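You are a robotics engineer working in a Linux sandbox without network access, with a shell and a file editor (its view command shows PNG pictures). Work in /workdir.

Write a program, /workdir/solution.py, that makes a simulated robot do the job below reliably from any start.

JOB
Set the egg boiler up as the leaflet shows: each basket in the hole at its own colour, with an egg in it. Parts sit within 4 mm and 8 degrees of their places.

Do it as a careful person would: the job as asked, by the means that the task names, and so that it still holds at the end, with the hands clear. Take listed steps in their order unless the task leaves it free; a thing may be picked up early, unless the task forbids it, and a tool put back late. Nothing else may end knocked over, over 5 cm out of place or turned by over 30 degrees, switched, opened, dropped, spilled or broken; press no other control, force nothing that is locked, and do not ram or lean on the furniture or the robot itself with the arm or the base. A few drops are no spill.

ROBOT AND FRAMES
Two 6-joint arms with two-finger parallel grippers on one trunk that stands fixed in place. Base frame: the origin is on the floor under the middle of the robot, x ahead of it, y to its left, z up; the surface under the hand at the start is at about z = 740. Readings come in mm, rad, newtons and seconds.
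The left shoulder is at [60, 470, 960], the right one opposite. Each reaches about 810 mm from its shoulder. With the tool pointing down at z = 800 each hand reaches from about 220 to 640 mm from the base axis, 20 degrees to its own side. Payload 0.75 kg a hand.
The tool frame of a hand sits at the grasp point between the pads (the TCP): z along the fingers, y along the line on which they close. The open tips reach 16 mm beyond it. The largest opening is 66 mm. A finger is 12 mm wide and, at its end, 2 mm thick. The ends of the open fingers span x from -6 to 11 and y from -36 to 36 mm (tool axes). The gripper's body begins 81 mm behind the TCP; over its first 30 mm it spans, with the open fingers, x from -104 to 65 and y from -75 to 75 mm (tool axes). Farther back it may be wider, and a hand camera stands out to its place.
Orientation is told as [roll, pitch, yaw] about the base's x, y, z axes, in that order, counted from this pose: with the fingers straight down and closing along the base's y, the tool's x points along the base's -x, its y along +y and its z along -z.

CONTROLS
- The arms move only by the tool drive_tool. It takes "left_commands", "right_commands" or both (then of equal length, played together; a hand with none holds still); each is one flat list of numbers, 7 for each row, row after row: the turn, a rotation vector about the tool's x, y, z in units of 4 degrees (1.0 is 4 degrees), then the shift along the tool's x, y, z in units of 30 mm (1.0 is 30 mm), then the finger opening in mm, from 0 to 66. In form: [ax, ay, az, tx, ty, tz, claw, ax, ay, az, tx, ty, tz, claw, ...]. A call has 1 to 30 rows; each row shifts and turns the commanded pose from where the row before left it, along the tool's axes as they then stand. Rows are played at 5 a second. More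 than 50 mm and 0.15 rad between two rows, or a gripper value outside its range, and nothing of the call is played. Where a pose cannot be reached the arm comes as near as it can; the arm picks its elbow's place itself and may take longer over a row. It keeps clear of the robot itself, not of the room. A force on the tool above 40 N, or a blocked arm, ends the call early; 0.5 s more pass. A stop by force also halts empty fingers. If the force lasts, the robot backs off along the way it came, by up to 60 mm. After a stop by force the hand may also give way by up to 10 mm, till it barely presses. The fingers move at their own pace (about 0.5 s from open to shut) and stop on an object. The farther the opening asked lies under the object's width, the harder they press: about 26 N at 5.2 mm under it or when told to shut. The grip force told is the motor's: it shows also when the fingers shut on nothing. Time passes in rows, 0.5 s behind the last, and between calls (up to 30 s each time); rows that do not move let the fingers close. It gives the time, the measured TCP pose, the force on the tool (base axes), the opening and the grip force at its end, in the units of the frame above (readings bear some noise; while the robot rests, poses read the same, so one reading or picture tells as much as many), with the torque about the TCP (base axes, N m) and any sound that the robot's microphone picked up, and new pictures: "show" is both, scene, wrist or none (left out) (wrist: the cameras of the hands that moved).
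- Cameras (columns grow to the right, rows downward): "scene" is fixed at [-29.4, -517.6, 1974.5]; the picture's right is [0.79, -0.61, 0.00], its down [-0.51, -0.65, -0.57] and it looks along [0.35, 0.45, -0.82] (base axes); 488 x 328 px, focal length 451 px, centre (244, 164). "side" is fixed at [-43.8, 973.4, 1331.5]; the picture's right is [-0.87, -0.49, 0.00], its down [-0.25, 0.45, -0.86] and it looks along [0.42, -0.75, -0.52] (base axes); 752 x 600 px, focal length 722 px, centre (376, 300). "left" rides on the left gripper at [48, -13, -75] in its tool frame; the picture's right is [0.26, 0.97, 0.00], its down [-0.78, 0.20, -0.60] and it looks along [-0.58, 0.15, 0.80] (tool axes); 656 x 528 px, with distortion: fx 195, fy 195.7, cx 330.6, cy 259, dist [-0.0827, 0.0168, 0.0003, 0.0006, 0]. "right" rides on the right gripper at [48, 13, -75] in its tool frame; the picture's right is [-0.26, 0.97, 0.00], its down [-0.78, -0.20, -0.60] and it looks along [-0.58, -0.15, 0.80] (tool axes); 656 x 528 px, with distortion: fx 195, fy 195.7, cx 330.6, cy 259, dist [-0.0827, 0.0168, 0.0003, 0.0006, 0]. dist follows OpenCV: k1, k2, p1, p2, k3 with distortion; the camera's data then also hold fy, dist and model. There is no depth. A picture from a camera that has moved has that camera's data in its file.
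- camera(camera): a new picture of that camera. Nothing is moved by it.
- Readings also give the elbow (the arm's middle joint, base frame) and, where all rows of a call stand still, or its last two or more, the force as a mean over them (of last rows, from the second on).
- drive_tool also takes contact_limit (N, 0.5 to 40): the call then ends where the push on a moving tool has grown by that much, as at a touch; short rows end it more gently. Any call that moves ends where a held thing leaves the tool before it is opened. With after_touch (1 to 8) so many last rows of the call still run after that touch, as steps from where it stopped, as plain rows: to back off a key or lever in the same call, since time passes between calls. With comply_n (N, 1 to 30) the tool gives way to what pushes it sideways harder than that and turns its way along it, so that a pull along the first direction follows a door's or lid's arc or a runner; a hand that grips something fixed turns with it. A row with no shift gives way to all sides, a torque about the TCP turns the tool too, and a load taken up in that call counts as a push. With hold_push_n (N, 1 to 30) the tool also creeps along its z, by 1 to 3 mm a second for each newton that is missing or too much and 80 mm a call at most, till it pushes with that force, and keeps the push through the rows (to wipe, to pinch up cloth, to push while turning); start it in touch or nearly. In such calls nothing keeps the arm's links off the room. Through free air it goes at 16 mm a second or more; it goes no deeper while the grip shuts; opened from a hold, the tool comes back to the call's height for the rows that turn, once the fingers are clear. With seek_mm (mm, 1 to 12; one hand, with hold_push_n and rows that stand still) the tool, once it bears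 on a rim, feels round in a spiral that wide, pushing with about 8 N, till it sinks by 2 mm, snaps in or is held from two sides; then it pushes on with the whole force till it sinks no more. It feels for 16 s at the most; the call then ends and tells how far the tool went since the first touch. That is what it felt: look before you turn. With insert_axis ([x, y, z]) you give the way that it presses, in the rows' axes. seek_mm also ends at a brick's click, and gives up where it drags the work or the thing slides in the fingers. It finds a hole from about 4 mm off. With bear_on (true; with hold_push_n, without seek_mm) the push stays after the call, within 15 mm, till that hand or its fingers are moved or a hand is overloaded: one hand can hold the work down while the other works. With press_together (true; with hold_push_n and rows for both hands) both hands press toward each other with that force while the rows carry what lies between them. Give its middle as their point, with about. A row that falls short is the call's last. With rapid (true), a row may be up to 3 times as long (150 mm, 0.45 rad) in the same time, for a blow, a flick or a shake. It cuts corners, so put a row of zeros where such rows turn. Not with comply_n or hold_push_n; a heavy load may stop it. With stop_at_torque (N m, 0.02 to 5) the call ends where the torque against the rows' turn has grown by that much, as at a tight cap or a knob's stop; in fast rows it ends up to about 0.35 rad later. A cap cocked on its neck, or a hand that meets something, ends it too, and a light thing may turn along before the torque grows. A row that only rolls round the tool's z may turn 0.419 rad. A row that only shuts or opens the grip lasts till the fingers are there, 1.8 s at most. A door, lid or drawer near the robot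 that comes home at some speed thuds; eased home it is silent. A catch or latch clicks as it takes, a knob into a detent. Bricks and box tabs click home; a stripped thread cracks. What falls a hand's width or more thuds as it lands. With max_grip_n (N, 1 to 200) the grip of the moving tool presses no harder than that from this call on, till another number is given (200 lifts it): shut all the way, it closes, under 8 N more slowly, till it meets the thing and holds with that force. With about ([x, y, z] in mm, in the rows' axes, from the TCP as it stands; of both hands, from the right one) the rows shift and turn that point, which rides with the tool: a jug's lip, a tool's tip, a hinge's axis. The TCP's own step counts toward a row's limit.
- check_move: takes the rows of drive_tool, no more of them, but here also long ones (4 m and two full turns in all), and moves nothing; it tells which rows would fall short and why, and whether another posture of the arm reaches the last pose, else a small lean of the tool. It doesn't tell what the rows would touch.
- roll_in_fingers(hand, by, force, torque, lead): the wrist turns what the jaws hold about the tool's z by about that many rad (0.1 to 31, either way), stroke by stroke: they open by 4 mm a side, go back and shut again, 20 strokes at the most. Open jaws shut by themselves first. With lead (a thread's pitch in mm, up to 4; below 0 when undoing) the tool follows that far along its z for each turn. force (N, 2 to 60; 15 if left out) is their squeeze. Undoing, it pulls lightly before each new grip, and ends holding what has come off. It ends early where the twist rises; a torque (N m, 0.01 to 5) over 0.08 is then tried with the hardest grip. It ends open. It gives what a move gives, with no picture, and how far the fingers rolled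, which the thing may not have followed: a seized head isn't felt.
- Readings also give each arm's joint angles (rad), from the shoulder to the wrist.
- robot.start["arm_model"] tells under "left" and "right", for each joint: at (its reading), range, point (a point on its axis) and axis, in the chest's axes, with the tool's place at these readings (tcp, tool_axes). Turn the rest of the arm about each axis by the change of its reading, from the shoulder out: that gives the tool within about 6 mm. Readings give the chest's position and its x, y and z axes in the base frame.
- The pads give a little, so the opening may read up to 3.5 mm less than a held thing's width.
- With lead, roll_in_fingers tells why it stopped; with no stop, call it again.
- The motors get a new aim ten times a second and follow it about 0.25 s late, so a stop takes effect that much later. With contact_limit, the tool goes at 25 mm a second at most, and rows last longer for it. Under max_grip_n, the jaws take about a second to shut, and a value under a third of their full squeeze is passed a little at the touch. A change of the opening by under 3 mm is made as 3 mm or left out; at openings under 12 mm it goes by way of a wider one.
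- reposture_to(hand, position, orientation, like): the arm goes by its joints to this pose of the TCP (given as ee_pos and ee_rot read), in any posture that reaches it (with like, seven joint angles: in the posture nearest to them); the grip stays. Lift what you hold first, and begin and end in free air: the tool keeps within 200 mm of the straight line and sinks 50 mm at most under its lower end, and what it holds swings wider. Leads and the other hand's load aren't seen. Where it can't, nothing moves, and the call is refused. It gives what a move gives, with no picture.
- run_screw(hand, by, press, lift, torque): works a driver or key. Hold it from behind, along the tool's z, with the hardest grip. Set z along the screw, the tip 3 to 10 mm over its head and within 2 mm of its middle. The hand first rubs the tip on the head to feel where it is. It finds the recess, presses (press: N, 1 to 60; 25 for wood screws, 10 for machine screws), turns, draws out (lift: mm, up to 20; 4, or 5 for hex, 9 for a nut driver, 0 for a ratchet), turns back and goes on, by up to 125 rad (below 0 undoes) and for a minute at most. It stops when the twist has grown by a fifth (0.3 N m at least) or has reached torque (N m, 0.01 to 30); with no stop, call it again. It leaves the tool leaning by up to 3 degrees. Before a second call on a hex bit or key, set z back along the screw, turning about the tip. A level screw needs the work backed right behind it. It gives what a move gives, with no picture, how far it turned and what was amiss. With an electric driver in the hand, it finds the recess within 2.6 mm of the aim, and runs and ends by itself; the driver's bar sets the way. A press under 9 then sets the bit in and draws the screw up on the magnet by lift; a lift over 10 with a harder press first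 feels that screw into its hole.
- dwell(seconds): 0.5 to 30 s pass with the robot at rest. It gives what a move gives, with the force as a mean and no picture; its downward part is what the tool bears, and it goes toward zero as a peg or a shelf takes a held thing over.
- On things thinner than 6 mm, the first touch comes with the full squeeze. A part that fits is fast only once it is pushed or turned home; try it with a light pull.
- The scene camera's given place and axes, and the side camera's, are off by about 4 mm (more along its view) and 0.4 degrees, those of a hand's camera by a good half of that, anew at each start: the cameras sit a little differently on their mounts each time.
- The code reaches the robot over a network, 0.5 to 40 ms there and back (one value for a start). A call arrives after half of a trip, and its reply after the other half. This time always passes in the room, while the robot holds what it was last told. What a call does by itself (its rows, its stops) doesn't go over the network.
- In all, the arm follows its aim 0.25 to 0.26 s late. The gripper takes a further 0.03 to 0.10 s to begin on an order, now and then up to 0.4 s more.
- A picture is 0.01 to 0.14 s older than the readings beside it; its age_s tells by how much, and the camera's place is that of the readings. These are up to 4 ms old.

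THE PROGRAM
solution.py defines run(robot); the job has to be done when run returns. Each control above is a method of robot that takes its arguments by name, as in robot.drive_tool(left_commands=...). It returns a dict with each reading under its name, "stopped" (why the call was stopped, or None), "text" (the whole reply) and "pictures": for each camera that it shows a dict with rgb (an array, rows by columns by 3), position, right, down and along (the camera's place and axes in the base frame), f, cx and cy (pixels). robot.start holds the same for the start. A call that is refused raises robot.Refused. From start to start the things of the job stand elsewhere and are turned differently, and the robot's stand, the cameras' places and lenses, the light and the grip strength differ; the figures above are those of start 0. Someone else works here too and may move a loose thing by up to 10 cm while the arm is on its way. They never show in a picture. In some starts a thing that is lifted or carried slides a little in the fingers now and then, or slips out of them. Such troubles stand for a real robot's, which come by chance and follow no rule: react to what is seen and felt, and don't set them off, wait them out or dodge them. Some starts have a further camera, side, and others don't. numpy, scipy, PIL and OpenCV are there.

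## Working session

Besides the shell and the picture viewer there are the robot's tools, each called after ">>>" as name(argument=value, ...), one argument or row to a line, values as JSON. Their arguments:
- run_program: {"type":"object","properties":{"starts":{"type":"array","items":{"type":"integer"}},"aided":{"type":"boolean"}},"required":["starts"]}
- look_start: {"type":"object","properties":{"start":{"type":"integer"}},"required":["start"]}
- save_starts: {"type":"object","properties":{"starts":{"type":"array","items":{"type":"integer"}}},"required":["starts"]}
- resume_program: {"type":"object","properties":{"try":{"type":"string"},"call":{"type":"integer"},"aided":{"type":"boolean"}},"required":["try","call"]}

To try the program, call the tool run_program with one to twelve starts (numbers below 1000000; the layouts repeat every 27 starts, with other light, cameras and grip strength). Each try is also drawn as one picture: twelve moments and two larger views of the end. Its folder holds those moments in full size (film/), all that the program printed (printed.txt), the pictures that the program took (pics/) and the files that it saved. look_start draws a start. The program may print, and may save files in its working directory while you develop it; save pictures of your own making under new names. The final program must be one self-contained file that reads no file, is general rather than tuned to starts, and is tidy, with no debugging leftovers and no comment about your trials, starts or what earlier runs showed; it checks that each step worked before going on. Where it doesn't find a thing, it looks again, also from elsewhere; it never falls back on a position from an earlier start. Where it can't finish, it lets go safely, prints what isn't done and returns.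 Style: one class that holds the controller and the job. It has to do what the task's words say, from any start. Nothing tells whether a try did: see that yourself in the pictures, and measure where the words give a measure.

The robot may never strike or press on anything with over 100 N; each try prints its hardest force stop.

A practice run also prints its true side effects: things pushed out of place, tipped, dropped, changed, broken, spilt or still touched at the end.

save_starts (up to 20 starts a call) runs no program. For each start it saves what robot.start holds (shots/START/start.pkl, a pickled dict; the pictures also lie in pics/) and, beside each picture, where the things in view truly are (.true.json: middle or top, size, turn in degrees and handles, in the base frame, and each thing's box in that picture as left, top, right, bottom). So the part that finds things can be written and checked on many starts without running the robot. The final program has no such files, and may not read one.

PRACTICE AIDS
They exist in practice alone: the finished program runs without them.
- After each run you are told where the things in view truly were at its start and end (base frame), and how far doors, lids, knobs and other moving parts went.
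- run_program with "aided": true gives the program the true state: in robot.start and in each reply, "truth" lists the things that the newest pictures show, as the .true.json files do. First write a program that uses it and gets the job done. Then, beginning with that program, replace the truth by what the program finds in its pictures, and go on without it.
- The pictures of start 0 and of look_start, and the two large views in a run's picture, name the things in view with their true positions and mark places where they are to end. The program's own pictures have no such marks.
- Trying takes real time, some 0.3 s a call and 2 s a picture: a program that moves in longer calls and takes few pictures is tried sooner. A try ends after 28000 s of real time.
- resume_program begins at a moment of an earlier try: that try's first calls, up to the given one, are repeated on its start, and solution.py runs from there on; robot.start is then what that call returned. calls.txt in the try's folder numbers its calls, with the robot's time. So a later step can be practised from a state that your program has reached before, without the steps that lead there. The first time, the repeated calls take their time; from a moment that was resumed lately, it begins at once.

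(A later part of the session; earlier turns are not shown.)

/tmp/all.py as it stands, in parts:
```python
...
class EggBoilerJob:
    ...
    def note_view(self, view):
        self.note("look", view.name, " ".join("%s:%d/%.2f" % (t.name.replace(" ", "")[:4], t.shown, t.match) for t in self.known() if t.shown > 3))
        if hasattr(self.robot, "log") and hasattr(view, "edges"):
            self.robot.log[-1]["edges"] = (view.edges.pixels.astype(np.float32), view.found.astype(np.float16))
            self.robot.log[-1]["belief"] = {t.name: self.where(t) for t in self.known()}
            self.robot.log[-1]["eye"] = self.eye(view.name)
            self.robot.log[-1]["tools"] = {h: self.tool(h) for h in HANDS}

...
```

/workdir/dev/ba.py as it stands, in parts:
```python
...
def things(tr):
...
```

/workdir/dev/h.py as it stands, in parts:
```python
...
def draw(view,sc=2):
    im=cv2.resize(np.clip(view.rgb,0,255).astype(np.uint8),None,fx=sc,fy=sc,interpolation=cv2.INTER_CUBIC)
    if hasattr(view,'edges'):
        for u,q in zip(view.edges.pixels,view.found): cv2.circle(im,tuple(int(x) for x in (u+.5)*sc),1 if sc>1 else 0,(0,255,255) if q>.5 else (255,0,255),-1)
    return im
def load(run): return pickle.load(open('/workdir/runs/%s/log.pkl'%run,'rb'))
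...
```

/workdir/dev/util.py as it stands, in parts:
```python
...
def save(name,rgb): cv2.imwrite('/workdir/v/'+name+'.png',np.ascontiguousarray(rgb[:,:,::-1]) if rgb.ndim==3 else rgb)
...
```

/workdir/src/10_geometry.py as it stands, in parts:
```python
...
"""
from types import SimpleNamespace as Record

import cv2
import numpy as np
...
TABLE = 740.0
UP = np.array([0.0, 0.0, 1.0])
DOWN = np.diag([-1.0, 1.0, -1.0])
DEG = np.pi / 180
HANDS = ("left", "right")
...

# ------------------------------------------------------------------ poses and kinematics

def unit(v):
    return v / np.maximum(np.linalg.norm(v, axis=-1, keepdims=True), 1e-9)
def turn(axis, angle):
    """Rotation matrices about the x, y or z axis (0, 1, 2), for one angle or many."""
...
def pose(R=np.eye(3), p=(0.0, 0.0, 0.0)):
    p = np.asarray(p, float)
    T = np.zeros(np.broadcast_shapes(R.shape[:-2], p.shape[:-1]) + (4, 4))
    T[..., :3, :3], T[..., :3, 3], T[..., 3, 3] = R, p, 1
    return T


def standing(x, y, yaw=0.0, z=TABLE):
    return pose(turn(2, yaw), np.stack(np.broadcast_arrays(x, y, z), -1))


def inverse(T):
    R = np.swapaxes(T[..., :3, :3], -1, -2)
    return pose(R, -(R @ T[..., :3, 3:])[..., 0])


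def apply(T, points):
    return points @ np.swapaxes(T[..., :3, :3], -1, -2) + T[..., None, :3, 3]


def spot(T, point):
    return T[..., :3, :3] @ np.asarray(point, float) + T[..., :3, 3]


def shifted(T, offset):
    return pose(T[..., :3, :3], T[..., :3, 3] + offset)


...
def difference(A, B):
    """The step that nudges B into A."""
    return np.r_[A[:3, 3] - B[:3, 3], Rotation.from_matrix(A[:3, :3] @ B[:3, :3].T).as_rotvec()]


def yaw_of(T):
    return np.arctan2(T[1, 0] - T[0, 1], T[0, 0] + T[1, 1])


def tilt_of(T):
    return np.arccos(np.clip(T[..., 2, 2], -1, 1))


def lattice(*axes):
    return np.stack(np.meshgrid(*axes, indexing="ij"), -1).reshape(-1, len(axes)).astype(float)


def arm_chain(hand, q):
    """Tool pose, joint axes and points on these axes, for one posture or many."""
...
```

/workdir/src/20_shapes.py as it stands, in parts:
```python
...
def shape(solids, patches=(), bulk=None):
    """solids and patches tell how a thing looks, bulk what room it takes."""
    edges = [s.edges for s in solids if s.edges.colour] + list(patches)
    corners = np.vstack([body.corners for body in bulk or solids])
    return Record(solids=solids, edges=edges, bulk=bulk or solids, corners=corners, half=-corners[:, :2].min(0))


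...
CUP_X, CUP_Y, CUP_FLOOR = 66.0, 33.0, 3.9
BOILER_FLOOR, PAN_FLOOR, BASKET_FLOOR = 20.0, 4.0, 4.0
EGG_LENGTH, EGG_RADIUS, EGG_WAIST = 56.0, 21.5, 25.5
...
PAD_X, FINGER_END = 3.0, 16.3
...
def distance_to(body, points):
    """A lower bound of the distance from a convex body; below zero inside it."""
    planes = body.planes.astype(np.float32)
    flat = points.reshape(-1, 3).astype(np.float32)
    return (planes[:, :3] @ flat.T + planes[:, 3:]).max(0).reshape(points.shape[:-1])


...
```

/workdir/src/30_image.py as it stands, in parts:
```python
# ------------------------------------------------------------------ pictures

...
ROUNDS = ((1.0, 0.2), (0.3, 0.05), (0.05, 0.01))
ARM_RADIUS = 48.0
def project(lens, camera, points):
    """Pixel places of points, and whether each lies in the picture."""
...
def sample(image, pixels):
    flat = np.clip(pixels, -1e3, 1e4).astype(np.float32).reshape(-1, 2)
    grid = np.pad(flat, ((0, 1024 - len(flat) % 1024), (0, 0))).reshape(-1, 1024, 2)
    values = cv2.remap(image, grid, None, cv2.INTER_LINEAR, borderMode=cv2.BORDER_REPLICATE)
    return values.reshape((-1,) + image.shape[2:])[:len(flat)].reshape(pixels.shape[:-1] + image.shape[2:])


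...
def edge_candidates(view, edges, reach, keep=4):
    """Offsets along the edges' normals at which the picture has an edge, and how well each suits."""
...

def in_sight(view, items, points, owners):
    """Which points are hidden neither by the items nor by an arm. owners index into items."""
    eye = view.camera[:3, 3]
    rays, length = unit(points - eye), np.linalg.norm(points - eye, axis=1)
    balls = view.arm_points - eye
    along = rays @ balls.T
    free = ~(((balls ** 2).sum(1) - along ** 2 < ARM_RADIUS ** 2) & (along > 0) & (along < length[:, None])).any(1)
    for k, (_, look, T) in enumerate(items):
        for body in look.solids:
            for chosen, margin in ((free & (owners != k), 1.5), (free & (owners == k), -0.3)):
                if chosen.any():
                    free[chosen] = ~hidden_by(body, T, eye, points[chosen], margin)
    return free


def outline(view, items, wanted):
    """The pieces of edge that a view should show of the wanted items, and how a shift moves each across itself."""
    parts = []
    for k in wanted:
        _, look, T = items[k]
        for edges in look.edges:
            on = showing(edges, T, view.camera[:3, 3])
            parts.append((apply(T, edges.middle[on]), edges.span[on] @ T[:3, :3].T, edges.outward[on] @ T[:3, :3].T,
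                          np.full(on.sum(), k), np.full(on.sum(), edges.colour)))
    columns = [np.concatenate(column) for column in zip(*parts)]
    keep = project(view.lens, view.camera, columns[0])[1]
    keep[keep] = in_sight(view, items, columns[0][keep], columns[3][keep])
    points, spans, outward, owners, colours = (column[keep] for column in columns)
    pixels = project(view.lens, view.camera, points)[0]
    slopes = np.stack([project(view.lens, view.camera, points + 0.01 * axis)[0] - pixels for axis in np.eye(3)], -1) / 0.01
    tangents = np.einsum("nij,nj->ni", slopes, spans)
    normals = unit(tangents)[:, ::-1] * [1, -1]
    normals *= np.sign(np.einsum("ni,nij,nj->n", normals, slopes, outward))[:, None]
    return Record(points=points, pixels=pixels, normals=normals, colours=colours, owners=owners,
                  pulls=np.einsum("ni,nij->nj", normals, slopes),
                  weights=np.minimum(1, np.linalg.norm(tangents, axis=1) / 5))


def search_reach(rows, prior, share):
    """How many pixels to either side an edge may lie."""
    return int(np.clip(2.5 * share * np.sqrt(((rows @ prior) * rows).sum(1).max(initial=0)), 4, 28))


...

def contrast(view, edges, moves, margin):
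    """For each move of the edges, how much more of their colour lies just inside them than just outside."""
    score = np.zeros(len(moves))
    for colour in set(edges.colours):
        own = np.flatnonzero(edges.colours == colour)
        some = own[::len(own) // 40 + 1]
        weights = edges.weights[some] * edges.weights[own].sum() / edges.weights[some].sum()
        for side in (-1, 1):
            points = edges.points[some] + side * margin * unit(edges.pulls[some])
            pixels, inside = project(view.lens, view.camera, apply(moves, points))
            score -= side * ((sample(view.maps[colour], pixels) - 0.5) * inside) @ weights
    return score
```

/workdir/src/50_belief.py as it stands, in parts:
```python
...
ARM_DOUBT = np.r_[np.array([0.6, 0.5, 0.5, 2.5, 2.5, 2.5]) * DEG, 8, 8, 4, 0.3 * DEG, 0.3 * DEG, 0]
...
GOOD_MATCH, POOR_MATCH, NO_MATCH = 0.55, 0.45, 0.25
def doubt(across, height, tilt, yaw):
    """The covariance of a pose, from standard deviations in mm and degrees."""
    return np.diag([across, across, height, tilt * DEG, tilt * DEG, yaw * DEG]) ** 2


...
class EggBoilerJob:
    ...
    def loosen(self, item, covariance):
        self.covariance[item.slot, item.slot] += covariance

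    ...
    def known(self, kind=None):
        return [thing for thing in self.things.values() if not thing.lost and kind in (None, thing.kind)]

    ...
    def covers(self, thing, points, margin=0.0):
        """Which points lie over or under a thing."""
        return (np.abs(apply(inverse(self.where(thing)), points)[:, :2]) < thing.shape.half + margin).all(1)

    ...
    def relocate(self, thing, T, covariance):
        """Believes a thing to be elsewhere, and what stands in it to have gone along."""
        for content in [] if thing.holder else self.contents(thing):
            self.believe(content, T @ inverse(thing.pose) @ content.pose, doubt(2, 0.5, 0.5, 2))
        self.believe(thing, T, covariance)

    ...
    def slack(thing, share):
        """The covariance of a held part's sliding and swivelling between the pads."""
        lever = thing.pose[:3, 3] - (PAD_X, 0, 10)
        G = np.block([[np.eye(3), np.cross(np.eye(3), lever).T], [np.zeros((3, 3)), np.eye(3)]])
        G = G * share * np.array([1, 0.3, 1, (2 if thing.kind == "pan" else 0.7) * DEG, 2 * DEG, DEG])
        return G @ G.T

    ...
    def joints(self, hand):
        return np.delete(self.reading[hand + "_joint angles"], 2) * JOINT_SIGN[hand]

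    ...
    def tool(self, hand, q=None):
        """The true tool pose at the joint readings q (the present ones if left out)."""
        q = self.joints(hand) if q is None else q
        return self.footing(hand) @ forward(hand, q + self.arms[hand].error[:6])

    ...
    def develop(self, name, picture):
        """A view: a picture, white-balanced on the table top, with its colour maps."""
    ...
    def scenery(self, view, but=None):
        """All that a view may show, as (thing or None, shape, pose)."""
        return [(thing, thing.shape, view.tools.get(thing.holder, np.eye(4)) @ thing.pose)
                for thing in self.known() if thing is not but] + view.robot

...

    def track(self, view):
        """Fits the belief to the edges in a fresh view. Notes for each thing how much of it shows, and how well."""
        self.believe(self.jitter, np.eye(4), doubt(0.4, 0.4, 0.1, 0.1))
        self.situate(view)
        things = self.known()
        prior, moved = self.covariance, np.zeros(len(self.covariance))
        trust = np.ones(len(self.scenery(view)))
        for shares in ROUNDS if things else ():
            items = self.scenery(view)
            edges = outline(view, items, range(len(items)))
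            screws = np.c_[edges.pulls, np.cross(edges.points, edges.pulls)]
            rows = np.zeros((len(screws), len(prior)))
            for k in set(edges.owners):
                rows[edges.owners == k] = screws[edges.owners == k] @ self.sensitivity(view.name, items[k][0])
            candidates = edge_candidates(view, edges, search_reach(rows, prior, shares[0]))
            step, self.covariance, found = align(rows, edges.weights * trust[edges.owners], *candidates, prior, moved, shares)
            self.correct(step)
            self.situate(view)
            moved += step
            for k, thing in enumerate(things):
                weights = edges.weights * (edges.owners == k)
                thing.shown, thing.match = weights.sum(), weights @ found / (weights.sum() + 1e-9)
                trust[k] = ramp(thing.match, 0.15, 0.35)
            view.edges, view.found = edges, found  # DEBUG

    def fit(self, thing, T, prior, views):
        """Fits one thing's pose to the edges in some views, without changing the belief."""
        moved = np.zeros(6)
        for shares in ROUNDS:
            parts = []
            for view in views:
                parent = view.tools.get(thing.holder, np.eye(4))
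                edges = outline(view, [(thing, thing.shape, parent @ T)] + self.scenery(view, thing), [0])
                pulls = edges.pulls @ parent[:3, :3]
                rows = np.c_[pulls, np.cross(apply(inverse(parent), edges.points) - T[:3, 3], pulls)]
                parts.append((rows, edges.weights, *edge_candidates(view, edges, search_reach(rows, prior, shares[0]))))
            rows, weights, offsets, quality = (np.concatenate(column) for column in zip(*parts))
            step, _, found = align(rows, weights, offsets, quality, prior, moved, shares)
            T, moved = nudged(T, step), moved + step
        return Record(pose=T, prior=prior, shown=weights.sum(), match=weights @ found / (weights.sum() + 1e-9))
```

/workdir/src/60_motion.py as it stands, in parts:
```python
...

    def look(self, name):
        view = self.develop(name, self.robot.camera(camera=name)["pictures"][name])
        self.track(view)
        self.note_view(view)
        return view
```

```bash
cd /workdir && cat > src/25_grasps.py <<'EOF'
# ------------------------------------------------------------------ how parts rest and how they are held

def spins(count, span=360):
    return standing(0, 0, np.arange(count) * span * DEG / count, 0)


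def holds(point, width, cost, azimuths, pitches, leans=(0,), depth=7.3):
    """Tool poses in a part's frame that pinch it at a point, depth behind the fingertips."""
    pad = pose(p=(-PAD_X, 0, depth - FINGER_END))
    return [Record(pose=pose(turn(2, a * DEG) @ turn(0, lean * DEG) @ turn(1, p * DEG) @ DOWN, point) @ pad,
                   width=width, cost=cost + 0.5 * (lean / 12) ** 2)
            for a in azimuths for p in pitches for lean in leans]


def egg_at(tilt, height):
    return pose(turn(1, tilt * DEG), height * UP) @ pose(p=-EGG_LENGTH / 2 * UP)


GRASPS = {
    "pan": [grasp for side in (-1, 1) for grasp in holds((0, side * 72, 63), 3, 0, (0, 180), range(-45, 46, 15))],
    "rack": holds((0, 0, 81), 12, 0, (0, 180), range(-45, 46, 15)) + holds((0, 0, 81), 36, 1, (90, 270), range(-45, 46, 15)),
    "basket": holds((0, 29, 89), 12, 0, (0, 180), range(-60, 61, 10)) + holds((0, 29, 89), 22, 0.2, (90, 270), range(-60, 61, 10)),
    "egg": holds((0, 0, EGG_WAIST + 0.5), 43, 0, (0,), range(-110, 111, 10), (-5, 0, 5), depth=6),
}
SQUEEZE = {"pan": 200, "rack": 200, "basket": 200, "egg": 10}
WEIGHT = {"pan": 0.25, "rack": 0.12, "basket": 0.02, "egg": 0.06}
CONTENTS = {"boiler": ("pan", "rack", "basket", "egg"), "pan": ("rack", "basket", "egg"), "rack": ("basket", "egg"),
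            "basket": ("egg",), "flat": ("egg",)}
FLOORS = {"boiler": BOILER_FLOOR, "pan": PAN_FLOOR, "basket": BASKET_FLOOR, "flat": CUP_FLOOR}
EGG_LYING = egg_at(97, 21.3)

# For each kind: the mesh of the search in mm, the height of a point that shows its colour, and its poses at rest.
SEARCH = {
    "boiler": (14, 30, spins(36)), "leaflet": (24, 100, spins(45)), "pan": (14, 30, spins(18, 180)),
    "rack": (12, 15, spins(20, 180)), "flat": (12, 10, spins(20, 180)), "basket": (5, 18, spins(36)),
    "egg": (5, 25, np.concatenate([spins(1), spins(6, 180) @ EGG_LYING])),
}


EOF
python3 - <<'EOF'
p='/workdir/src/20_shapes.py';s=open(p).read()
s=s.replace('''    return Record(solids=solids, edges=edges, bulk=bulk or solids, corners''','''    for part in edges:
        part.handle = part.middle[:, 2].min() > 69.9
    return Record(solids=solids, edges=edges, bulk=bulk or solids, corners''')
open(p,'w').write(s)
p='/workdir/src/30_image.py';s=open(p).read()
s=s.replace("np.full(on.sum(), edges.colour)))","np.full(on.sum(), edges.colour), np.full(on.sum(), edges.handle)))").replace("owners, colours = (column","owners, colours, handles = (column").replace("colours=colours, owners=owners,","colours=colours, owners=owners, handles=handles,")
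s=s.replace('''def contrast(view''','''def agreement(found, weights, handles):
    """How well a thing's edges were found, from 0 to about 0.85. Its handle has to agree as well as the whole."""
    whole = weights @ found / (weights.sum() + 1e-9)
    return min(whole, 0.1 + ((weights * handles) @ found + whole) / (weights @ handles + 1))


def contrast(view''')
open(p,'w').write(s)
p='/workdir/src/50_belief.py';s=open(p).read()
s=s.replace("weights.sum(), weights @ found / (weights.sum() + 1e-9)\n","weights.sum(), agreement(found, weights, edges.handles)\n")
s=s.replace('''                parts.append((rows, edges.weights, *edge_candidates(view, edges, search_reach(rows, prior, shares[0]))))
            rows, weights, offsets''','''                candidates = edge_candidates(view, edges, search_reach(rows, prior, shares[0]))
                parts.append((rows, edges.weights, edges.handles, *candidates))
            rows, weights, handles, offsets''').replace("match=weights @ found / (weights.sum() + 1e-9))","match=agreement(found, weights, handles))")
open(p,'w').write(s)
EOF
cat > src/55_find.py <<'EOF'

    # -------------------------------------------------------------- finding

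    def orient(self, view):
        """Finds roughly how far a wrist is off its readings, from the things already known."""
        hand, items = view.name, self.scenery(view)
        edges = outline(view, items, range(len(self.known())))
        _, axes, points = arm_chain(hand, self.joints(hand))
        errors = lattice(*[range(-9, 10)] * 3) * DEG
        moves = pose(Rotation.from_rotvec(-errors @ axes[3:]).as_matrix(), points[3]) @ pose(p=-points[3])
        if edges.weights.sum() > 150:
            self.arms[hand].error[3:6] += errors[(contrast(view, edges, moves, 7) - 300 * (errors ** 2).sum(1)).argmax()]
            self.cameras[hand].oriented = True

    def sites(self, thing, views, reach):
        """Points on the table, or on what stands there, over which the views leave room for a thing."""
        mesh, height, _ = SEARCH[thing.kind]
        sites = lattice(range(215, 1000, mesh), range(-560, 800, mesh), TABLE)
        if reach:
            sites = sites[np.linalg.norm((sites - thing.pose[:3, 3])[:, :2], axis=1) < reach]
        for other in self.known():
            if other is thing or other.holder:
                continue
            if thing.kind in CONTENTS.get(other.kind, ()) and (thing.pose is not None or other.kind == "flat"):
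                over = self.covers(other, sites)
                sites[over, 2] = np.maximum(sites[over, 2], other.pose[2, 3] + FLOORS.get(other.kind, 0))
            elif thing.pose is None or other.kind == thing.kind:
                local = apply(inverse(other.pose), sites + 15 * UP)
                sites = sites[distance_to(other.shape.solids[0], local) > 0.5 * thing.shape.half.min()]
        if reach:
            sites = np.vstack([sites, sites[sites[:, 2] > TABLE] + 14 * UP])
        likely = np.zeros(len(sites), bool)
        for view in views:
            colour = view.maps[thing.shape.edges[0].colour] if thing.kind in ("basket", "egg") else 1 - view.maps["table"]
            pixels, inside = project(view.lens, view.camera, sites + height * UP)
            likely |= inside & (sample(cv2.blur(colour, (5, 5)), pixels) > 0.3)
        return sites[likely]

    def guesses(self, thing, views, reach, count=4):
        """The few distinct poses at rest that best suit the colours in the views."""
        mesh, _, rests = SEARCH[thing.kind]
        sites = self.sites(thing, views, reach)

        def best_move(T, moves, margin):
            scores = sum(contrast(view, outline(view, [(thing, thing.shape, T)], [0], False), moves, margin) for view in views)
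            return scores.max(), moves[scores.argmax()] @ T

        ranked, chosen = [], []
        _, tiles = np.unique(sites[:, :2] // (14 * mesh), axis=0, return_inverse=True)
        for tile in set(tiles.ravel()):
            here = sites[tiles.ravel() == tile]
            ranked += [best_move(shifted(rest, here.mean(0)), pose(p=here - here.mean(0)), 0.65 * mesh) for rest in rests]
        for score, T in sorted(ranked, key=lambda entry: -entry[0]):
            if score > 1 and len(chosen) < count and all(np.abs(difference(T, other) / ([25] * 3 + [0.35] * 3)).max() > 1 for other in chosen):
                chosen.append(T)
        x, y, yaw = lattice(*[np.linspace(-0.6, 0.6, 7)] * 3).T
        return [best_move(T, standing(T[0, 3] + mesh * x, T[1, 3] + mesh * y, 10 * DEG * yaw, T[2, 3]) @ pose(p=-T[:3, 3]),
                          2 + 0.12 * mesh)[1] for T in chosen]

    def find(self, thing, views, reach=None):
        """Searches the views for a thing, within reach of its last place or anywhere. Tells whether it was found."""
        fits = []
        for T in self.guesses(thing, views, reach):
            settled = tilt_of(T) < DEG and T[2, 3] < TABLE + 5
            fits.append(self.fit(thing, T, doubt(3, 0.3, 0.3, 4) if settled else doubt(5, 5, 8, 8), views))
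        least = {"egg": 3.5, "basket": 8}.get(thing.kind, 35)
        fits = [fit for fit in fits if fit.match > GOOD_MATCH and fit.shown > least]
        if fits:
            best = max(fits, key=lambda fit: (fit.match - POOR_MATCH) * np.sqrt(fit.shown))
            self.relocate(thing, best.pose, best.prior + doubt(20, 0, 0, 2))
            self.note("found", thing.name, best.pose[:3, 3], yaw_of(best.pose) / DEG, tilt_of(best.pose) / DEG, best.shown, best.match)
        return bool(fits)

    def recheck(self, thing, view):
        """Looks more widely for a thing that does not show as expected. Tells whether the belief changed."""
        priors = [self.slack(thing, 4)] if thing.holder else [doubt(5, 0.3, 0.3, 8), doubt(5, 5, 8, 8)]
        for prior in priors:
            fit = self.fit(thing, thing.pose, prior, [view])
            if fit.match > max(GOOD_MATCH, thing.match + 0.08) and fit.shown > 0.6 * thing.shown:
                self.note("refit", thing.name, thing.match, fit.match, difference(fit.pose, thing.pose) / [1, 1, 1, DEG, DEG, DEG])
                self.relocate(thing, fit.pose, prior)
                return True
        if thing.holder or thing.match > POOR_MATCH:
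            return False
        if self.find(thing, [view], 140):
            return True
        thing.lost = thing.match < NO_MATCH
        self.note("poor", thing.name, thing.shown, thing.match)
        return False

    def absorb(self, name, picture, sought=()):
        """Brings the belief up to date with a fresh picture, and searches it for those of the sought that are lost."""
        for arm in self.arms.values():
            self.loosen(arm, np.diag(0.015 * ARM_DOUBT) ** 2)
        for thing in self.known():
            near = any(np.linalg.norm((self.tool(hand) - thing.pose)[:3, 3]) < 180 for hand in HANDS)
            jostle = doubt(0.5, 0.05, 0.05, 30 / thing.shape.half.max()) * (1 if near else 0.04)
            self.loosen(thing, self.slack(thing, 0.4) if thing.holder else jostle)
        view = self.develop(name, picture)
        if self.known() and not self.cameras[name].oriented:
            self.orient(view)
        self.track(view)
        for thing in self.things.values():
            if thing.lost:
                changed = thing in sought and (thing.pose is not None and self.find(thing, [view], 200) or self.find(thing, [view]))
            else:
                changed = thing.shown > 8 and thing.match < (0.7 if thing.holder else GOOD_MATCH) and self.recheck(thing, view)
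            if changed:
                self.track(view, ROUNDS[-1:])
        self.note_view(view)
        return view

    def look(self, name, sought=()):
        return self.absorb(name, self.robot.camera(camera=name)["pictures"][name], sought)
EOF
python3 - <<'EOF'
p='/workdir/src/50_belief.py';s=open(p).read()
s=s.replace("def track(self, view):","def track(self, view, rounds=ROUNDS):").replace("for shares in ROUNDS if things else ():","for shares in rounds if things else ():")
open(p,'w').write(s)
p='/workdir/src/30_image.py';s=open(p).read()
s=s.replace("def outline(view, items, wanted):","def outline(view, items, wanted, arms=True):").replace("columns[3][keep])\n","columns[3][keep], ARM_RADIUS * arms)\n").replace("def in_sight(view, items, points, owners):","def in_sight(view, items, points, owners, arm_radius):").replace("< ARM_RADIUS ** 2","< arm_radius ** 2")
open(p,'w').write(s)
p='/workdir/src/60_motion.py';s=open(p).read()
s=s[:s.index("\n    def look(")];open(p,'w').write(s)
p='/workdir/src/10_geometry.py';s=open(p).read()
s=s.replace("from types import SimpleNamespace as Record\n\n","").replace('''

# ------------------------------------------------------------------ poses and''','''

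class Record:
    """A bundle of named values."""

    def __init__(self, **values):
        self.__dict__.update(values)


# ------------------------------------------------------------------ poses and''') if 0 else s
EOF
cat > dev/d1.py <<'EOF'
from h import *
def truth_of(k):
    trs=[json.load(open(f))['things'] for f in glob.glob('/workdir/shots/%d/pics/*.true.json'%k)];seen={}
    for t in trs:
        for x in t: seen[(x['name'],*x['centre'])]=x
    return list(seen.values())
NM={'boiler':'egg boiler','pan':'water pan','rack':'basket rack','basket':'egg basket','egg':'brown egg','flat':'egg flat','leaflet':'leaflet'}
def err(job,t,tr):
    c=spot(t.pose,(0,5*(t.kind=='basket'),28*(t.kind=='egg')));x=min([x for x in tr if x['name']==NM[t.kind]],key=lambda x:np.linalg.norm(x['centre'][:2]-c[:2]))
    per=180 if t.kind in('pan','rack','flat') else 360
    a=abs((yaw_of(t.pose)/DEG-x['yaw']+per/2)%per-per/2) if t.kind!='egg' else abs(tilt_of(t.pose)/DEG-x['tilt'])
    return np.linalg.norm(x['centre'][:2]-c[:2]),a
class Job(EggBoilerJob):
    def note(s,*a):
        if V or a[0] in ('poor',): super().note(*a)
if __name__=='__main__':
  V=len(sys.argv)>2
  for k in eval(sys.argv[1]):
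    job=Job(Record(start=pickle.load(open('/workdir/shots/%d/start.pkl'%k,'rb'))));tr=truth_of(k);out=[];ims=[]
    for c in ('scene','side','left','right'):
        t0=time.time();v=job.absorb(c,job.robot.start['pictures'][c],list(job.things.values()))
        bad=['%s(%d,%d)'%(t.name,*e) for t in job.known() if (e:=err(job,t,tr))[0]>(25 if c=='scene' else 16) or e[1]>10]
        out.append('%s %.0fs n%d %s'%(c,time.time()-t0,len(job.known()),' '.join(bad)));ims.append(cv2.resize(draw(v,2),(840,640)))
    print(k,' | '.join(out),'MISSING',[t.name for t in job.things.values() if t.lost],flush=True)
    if V: save('d1',tile(ims,2))
EOF
cd dev; export OMP_NUM_THREADS=1 OPENBLAS_NUM_THREADS=1; (timeout 560 python3 d1.py 'range(0,12,2)' > /tmp/a.txt 2>&1 & timeout 560 python3 d1.py 'range(1,12,2)' >/tmp/b.txt 2>&1; wait); cat /tmp/a.txt /tmp/b.txt
```

```text
Traceback (most recent call last):
  File "/workdir/dev/d1.py", line 21, in <module>
    t0=time.time();v=job.absorb(c,job.robot.start['pictures'][c],list(job.things.values()))
                     ~~~~~~~~~~^^^^^^^^^^^^^^^^^^^^^^^^^^^^^^^^^^^^^^^^^^^^^^^^^^^^^^^^^^^^
  File "/tmp/all.py", line 898, in absorb
    changed = thing in sought and (thing.pose is not None and self.find(thing, [view], 200) or self.find(thing, [view]))
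                                                                                               ~~~~~~~~~^^^^^^^^^^^^^^^
  File "/tmp/all.py", line 858, in find
    fits.append(self.fit(thing, T, doubt(3, 0.3, 0.3, 4) if settled else doubt(5, 5, 8, 8), views))
                ~~~~~~~~^^^^^^^^^^^^^^^^^^^^^^^^^^^^^^^^^^^^^^^^^^^^^^^^^^^^^^^^^^^^^^^^^^^^^^^^^^
TypeError: EggBoilerJob.fit() takes 3 positional arguments but 5 were given
Traceback (most recent call last):
  File "/workdir/dev/d1.py", line 21, in <module>
    t0=time.time();v=job.absorb(c,job.robot.start['pictures'][c],list(job.things.values()))
                     ~~~~~~~~~~^^^^^^^^^^^^^^^^^^^^^^^^^^^^^^^^^^^^^^^^^^^^^^^^^^^^^^^^^^^^
  File "/tmp/all.py", line 898, in absorb
    changed = thing in sought and (thing.pose is not None and self.find(thing, [view], 200) or self.find(thing, [view]))
                                                                                               ~~~~~~~~~^^^^^^^^^^^^^^^
  File "/tmp/all.py", line 858, in find
    fits.append(self.fit(thing, T, doubt(3, 0.3, 0.3, 4) if settled else doubt(5, 5, 8, 8), views))
                ~~~~~~~~^^^^^^^^^^^^^^^^^^^^^^^^^^^^^^^^^^^^^^^^^^^^^^^^^^^^^^^^^^^^^^^^^^^^^^^^^^
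TypeError: EggBoilerJob.fit() takes 3 positional arguments but 5 were given
```

```bash
cd /workdir && ls -la . src dev old runs && wc -l src/*.py dev/*.py
```

```text
.:
total 104
drwxr-xr-x 10 agent agent  4096 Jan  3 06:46 .
drwxr-xr-x 22 root  root   4096 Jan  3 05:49 ..
-rwxr-xr-x  1 agent agent    76 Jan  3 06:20 build.sh
drwxr-xr-x  2 agent agent  4096 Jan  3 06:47 dev
drwxr-xr-x  3 agent agent  4096 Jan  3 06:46 old
drwxr-xr-x  2 agent agent  4096 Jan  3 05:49 pics
drwxr-xr-x 12 agent agent  4096 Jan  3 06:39 runs
drwxr-xr-x 29 agent agent  4096 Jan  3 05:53 shots
-rw-r--r--  1 agent agent 53548 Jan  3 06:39 solution.py
drwxr-xr-x  2 agent agent  4096 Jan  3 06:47 src
drwxr-xr-x  3 agent agent  4096 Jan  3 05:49 start0
drwxr-xr-x  2 agent agent  4096 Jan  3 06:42 v

dev:
total 724
drwxr-xr-x  2 agent agent   4096 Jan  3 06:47 .
drwxr-xr-x 10 agent agent   4096 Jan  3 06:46 ..
-rw-r--r--  1 agent agent   5030 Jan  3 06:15 20_shapes_proto.py
-rw-r--r--  1 agent agent   4022 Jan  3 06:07 ba.py
-rw-r--r--  1 agent agent    666 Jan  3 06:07 ba1.py
-rw-r--r--  1 agent agent   2763 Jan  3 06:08 ba2.py
-rw-r--r--  1 agent agent  55590 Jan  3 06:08 cams.pkl
-rw-r--r--  1 agent agent 178729 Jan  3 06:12 cams2.pkl
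-rw-r--r--  1 agent agent   1597 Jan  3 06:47 d1.py
-rw-r--r--  1 agent agent   2459 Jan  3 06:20 debug.py
-rw-r--r--  1 agent agent 356089 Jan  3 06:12 err.pkl
-rw-r--r--  1 agent agent    675 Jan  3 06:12 err1.py
-rw-r--r--  1 agent agent   1993 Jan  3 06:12 err2.py
-rw-r--r--  1 agent agent    518 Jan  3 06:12 err3.py
-rw-r--r--  1 agent agent    668 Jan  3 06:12 err4.py
-rw-r--r--  1 agent agent   1960 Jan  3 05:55 exp0.py
-rw-r--r--  1 agent agent   2125 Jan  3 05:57 exp1.py
-rw-r--r--  1 agent agent    907 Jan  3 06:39 exp2.py
-rw-r--r--  1 agent agent   1286 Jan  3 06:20 fake.py
-rw-r--r--  1 agent agent    885 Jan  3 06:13 fing.py
-rw-r--r--  1 agent agent   2147 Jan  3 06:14 fing2.py
-rw-r--r--  1 agent agent   1879 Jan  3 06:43 fit1.py
-rw-r--r--  1 agent agent   1678 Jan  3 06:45 fit2.py
-rw-r--r--  1 agent agent   1237 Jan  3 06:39 h.py
-rw-r--r--  1 agent agent    663 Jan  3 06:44 hist.py
-rw-r--r--  1 agent agent   3013 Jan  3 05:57 kin.py
-rw-r--r--  1 agent agent    570 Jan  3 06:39 s1.py
-rw-r--r--  1 agent agent    705 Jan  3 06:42 s2.py
-rw-r--r--  1 agent agent    844 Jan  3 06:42 show.py
-rw-r--r--  1 agent agent   1254 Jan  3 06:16 t1.py
-rw-r--r--  1 agent agent   1212 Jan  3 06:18 t2.py
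-rw-r--r--  1 agent agent   1325 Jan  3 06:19 t3.py
-rw-r--r--  1 agent agent   8708 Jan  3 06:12 things2.pkl
-rw-r--r--  1 agent agent    507 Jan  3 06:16 truth.py
-rw-r--r--  1 agent agent   1952 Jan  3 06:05 util.py
-rw-r--r--  1 agent agent   1164 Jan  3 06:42 z1.py

old:
total 12
drwxr-xr-x  3 agent agent 4096 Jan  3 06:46 .
drwxr-xr-x 10 agent agent 4096 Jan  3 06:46 ..
drwxr-xr-x  2 agent agent 4096 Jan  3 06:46 src_v1

runs:
total 48
drwxr-xr-x 12 agent agent 4096 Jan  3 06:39 .
drwxr-xr-x 10 agent agent 4096 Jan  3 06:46 ..
drwxr-xr-x  3 agent agent 4096 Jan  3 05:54 003_start18
drwxr-xr-x  4 agent agent 4096 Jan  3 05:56 004_start0
drwxr-xr-x  4 agent agent 4096 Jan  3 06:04 005_start0
drwxr-xr-x  4 agent agent 4096 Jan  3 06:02 005_start21
drwxr-xr-x  4 agent agent 4096 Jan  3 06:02 005_start4
drwxr-xr-x  4 agent agent 4096 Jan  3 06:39 006_start0
drwxr-xr-x  4 agent agent 4096 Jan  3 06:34 006_start14
drwxr-xr-x  4 agent agent 4096 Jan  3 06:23 006_start21
drwxr-xr-x  4 agent agent 4096 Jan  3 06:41 007_start0
drwxr-xr-x  4 agent agent 4096 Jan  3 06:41 007_start21

src:
total 92
drwxr-xr-x  2 agent agent  4096 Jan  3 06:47 .
drwxr-xr-x 10 agent agent  4096 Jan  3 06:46 ..
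-rw-r--r--  1 agent agent  5338 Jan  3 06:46 10_geometry.py
-rw-r--r--  1 agent agent  9320 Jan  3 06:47 20_shapes.py
-rw-r--r--  1 agent agent  2089 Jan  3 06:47 25_grasps.py
-rw-r--r--  1 agent agent  9497 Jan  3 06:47 30_image.py
-rw-r--r--  1 agent agent 13055 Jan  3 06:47 50_belief.py
-rw-r--r--  1 agent agent  6681 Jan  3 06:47 55_find.py
-rw-r--r--  1 agent agent  4143 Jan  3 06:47 60_motion.py
-rw-r--r--  1 agent agent  6776 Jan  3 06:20 70_plan.py
-rw-r--r--  1 agent agent  5288 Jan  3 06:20 80_job.py
   143 src/10_geometry.py
   184 src/20_shapes.py
    39 src/25_grasps.py
   183 src/30_image.py
   244 src/50_belief.py
   114 src/55_find.py
    85 src/60_motion.py
   119 src/70_plan.py
   118 src/80_job.py
   102 dev/20_shapes_proto.py
    69 dev/ba.py
    15 dev/ba1.py
    50 dev/ba2.py
    25 dev/d1.py
    59 dev/debug.py
    15 dev/err1.py
    33 dev/err2.py
     9 dev/err3.py
    11 dev/err4.py
    30 dev/exp0.py
    36 dev/exp1.py
    21 dev/exp2.py
    26 dev/fake.py
    13 dev/fing.py
    23 dev/fing2.py
    29 dev/fit1.py
    27 dev/fit2.py
    22 dev/h.py
    10 dev/hist.py
    51 dev/kin.py
     9 dev/s1.py
    13 dev/s2.py
    11 dev/show.py
    24 dev/t1.py
    17 dev/t2.py
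    19 dev/t3.py
    10 dev/truth.py
    38 dev/util.py
    19 dev/z1.py
  2065 total
```

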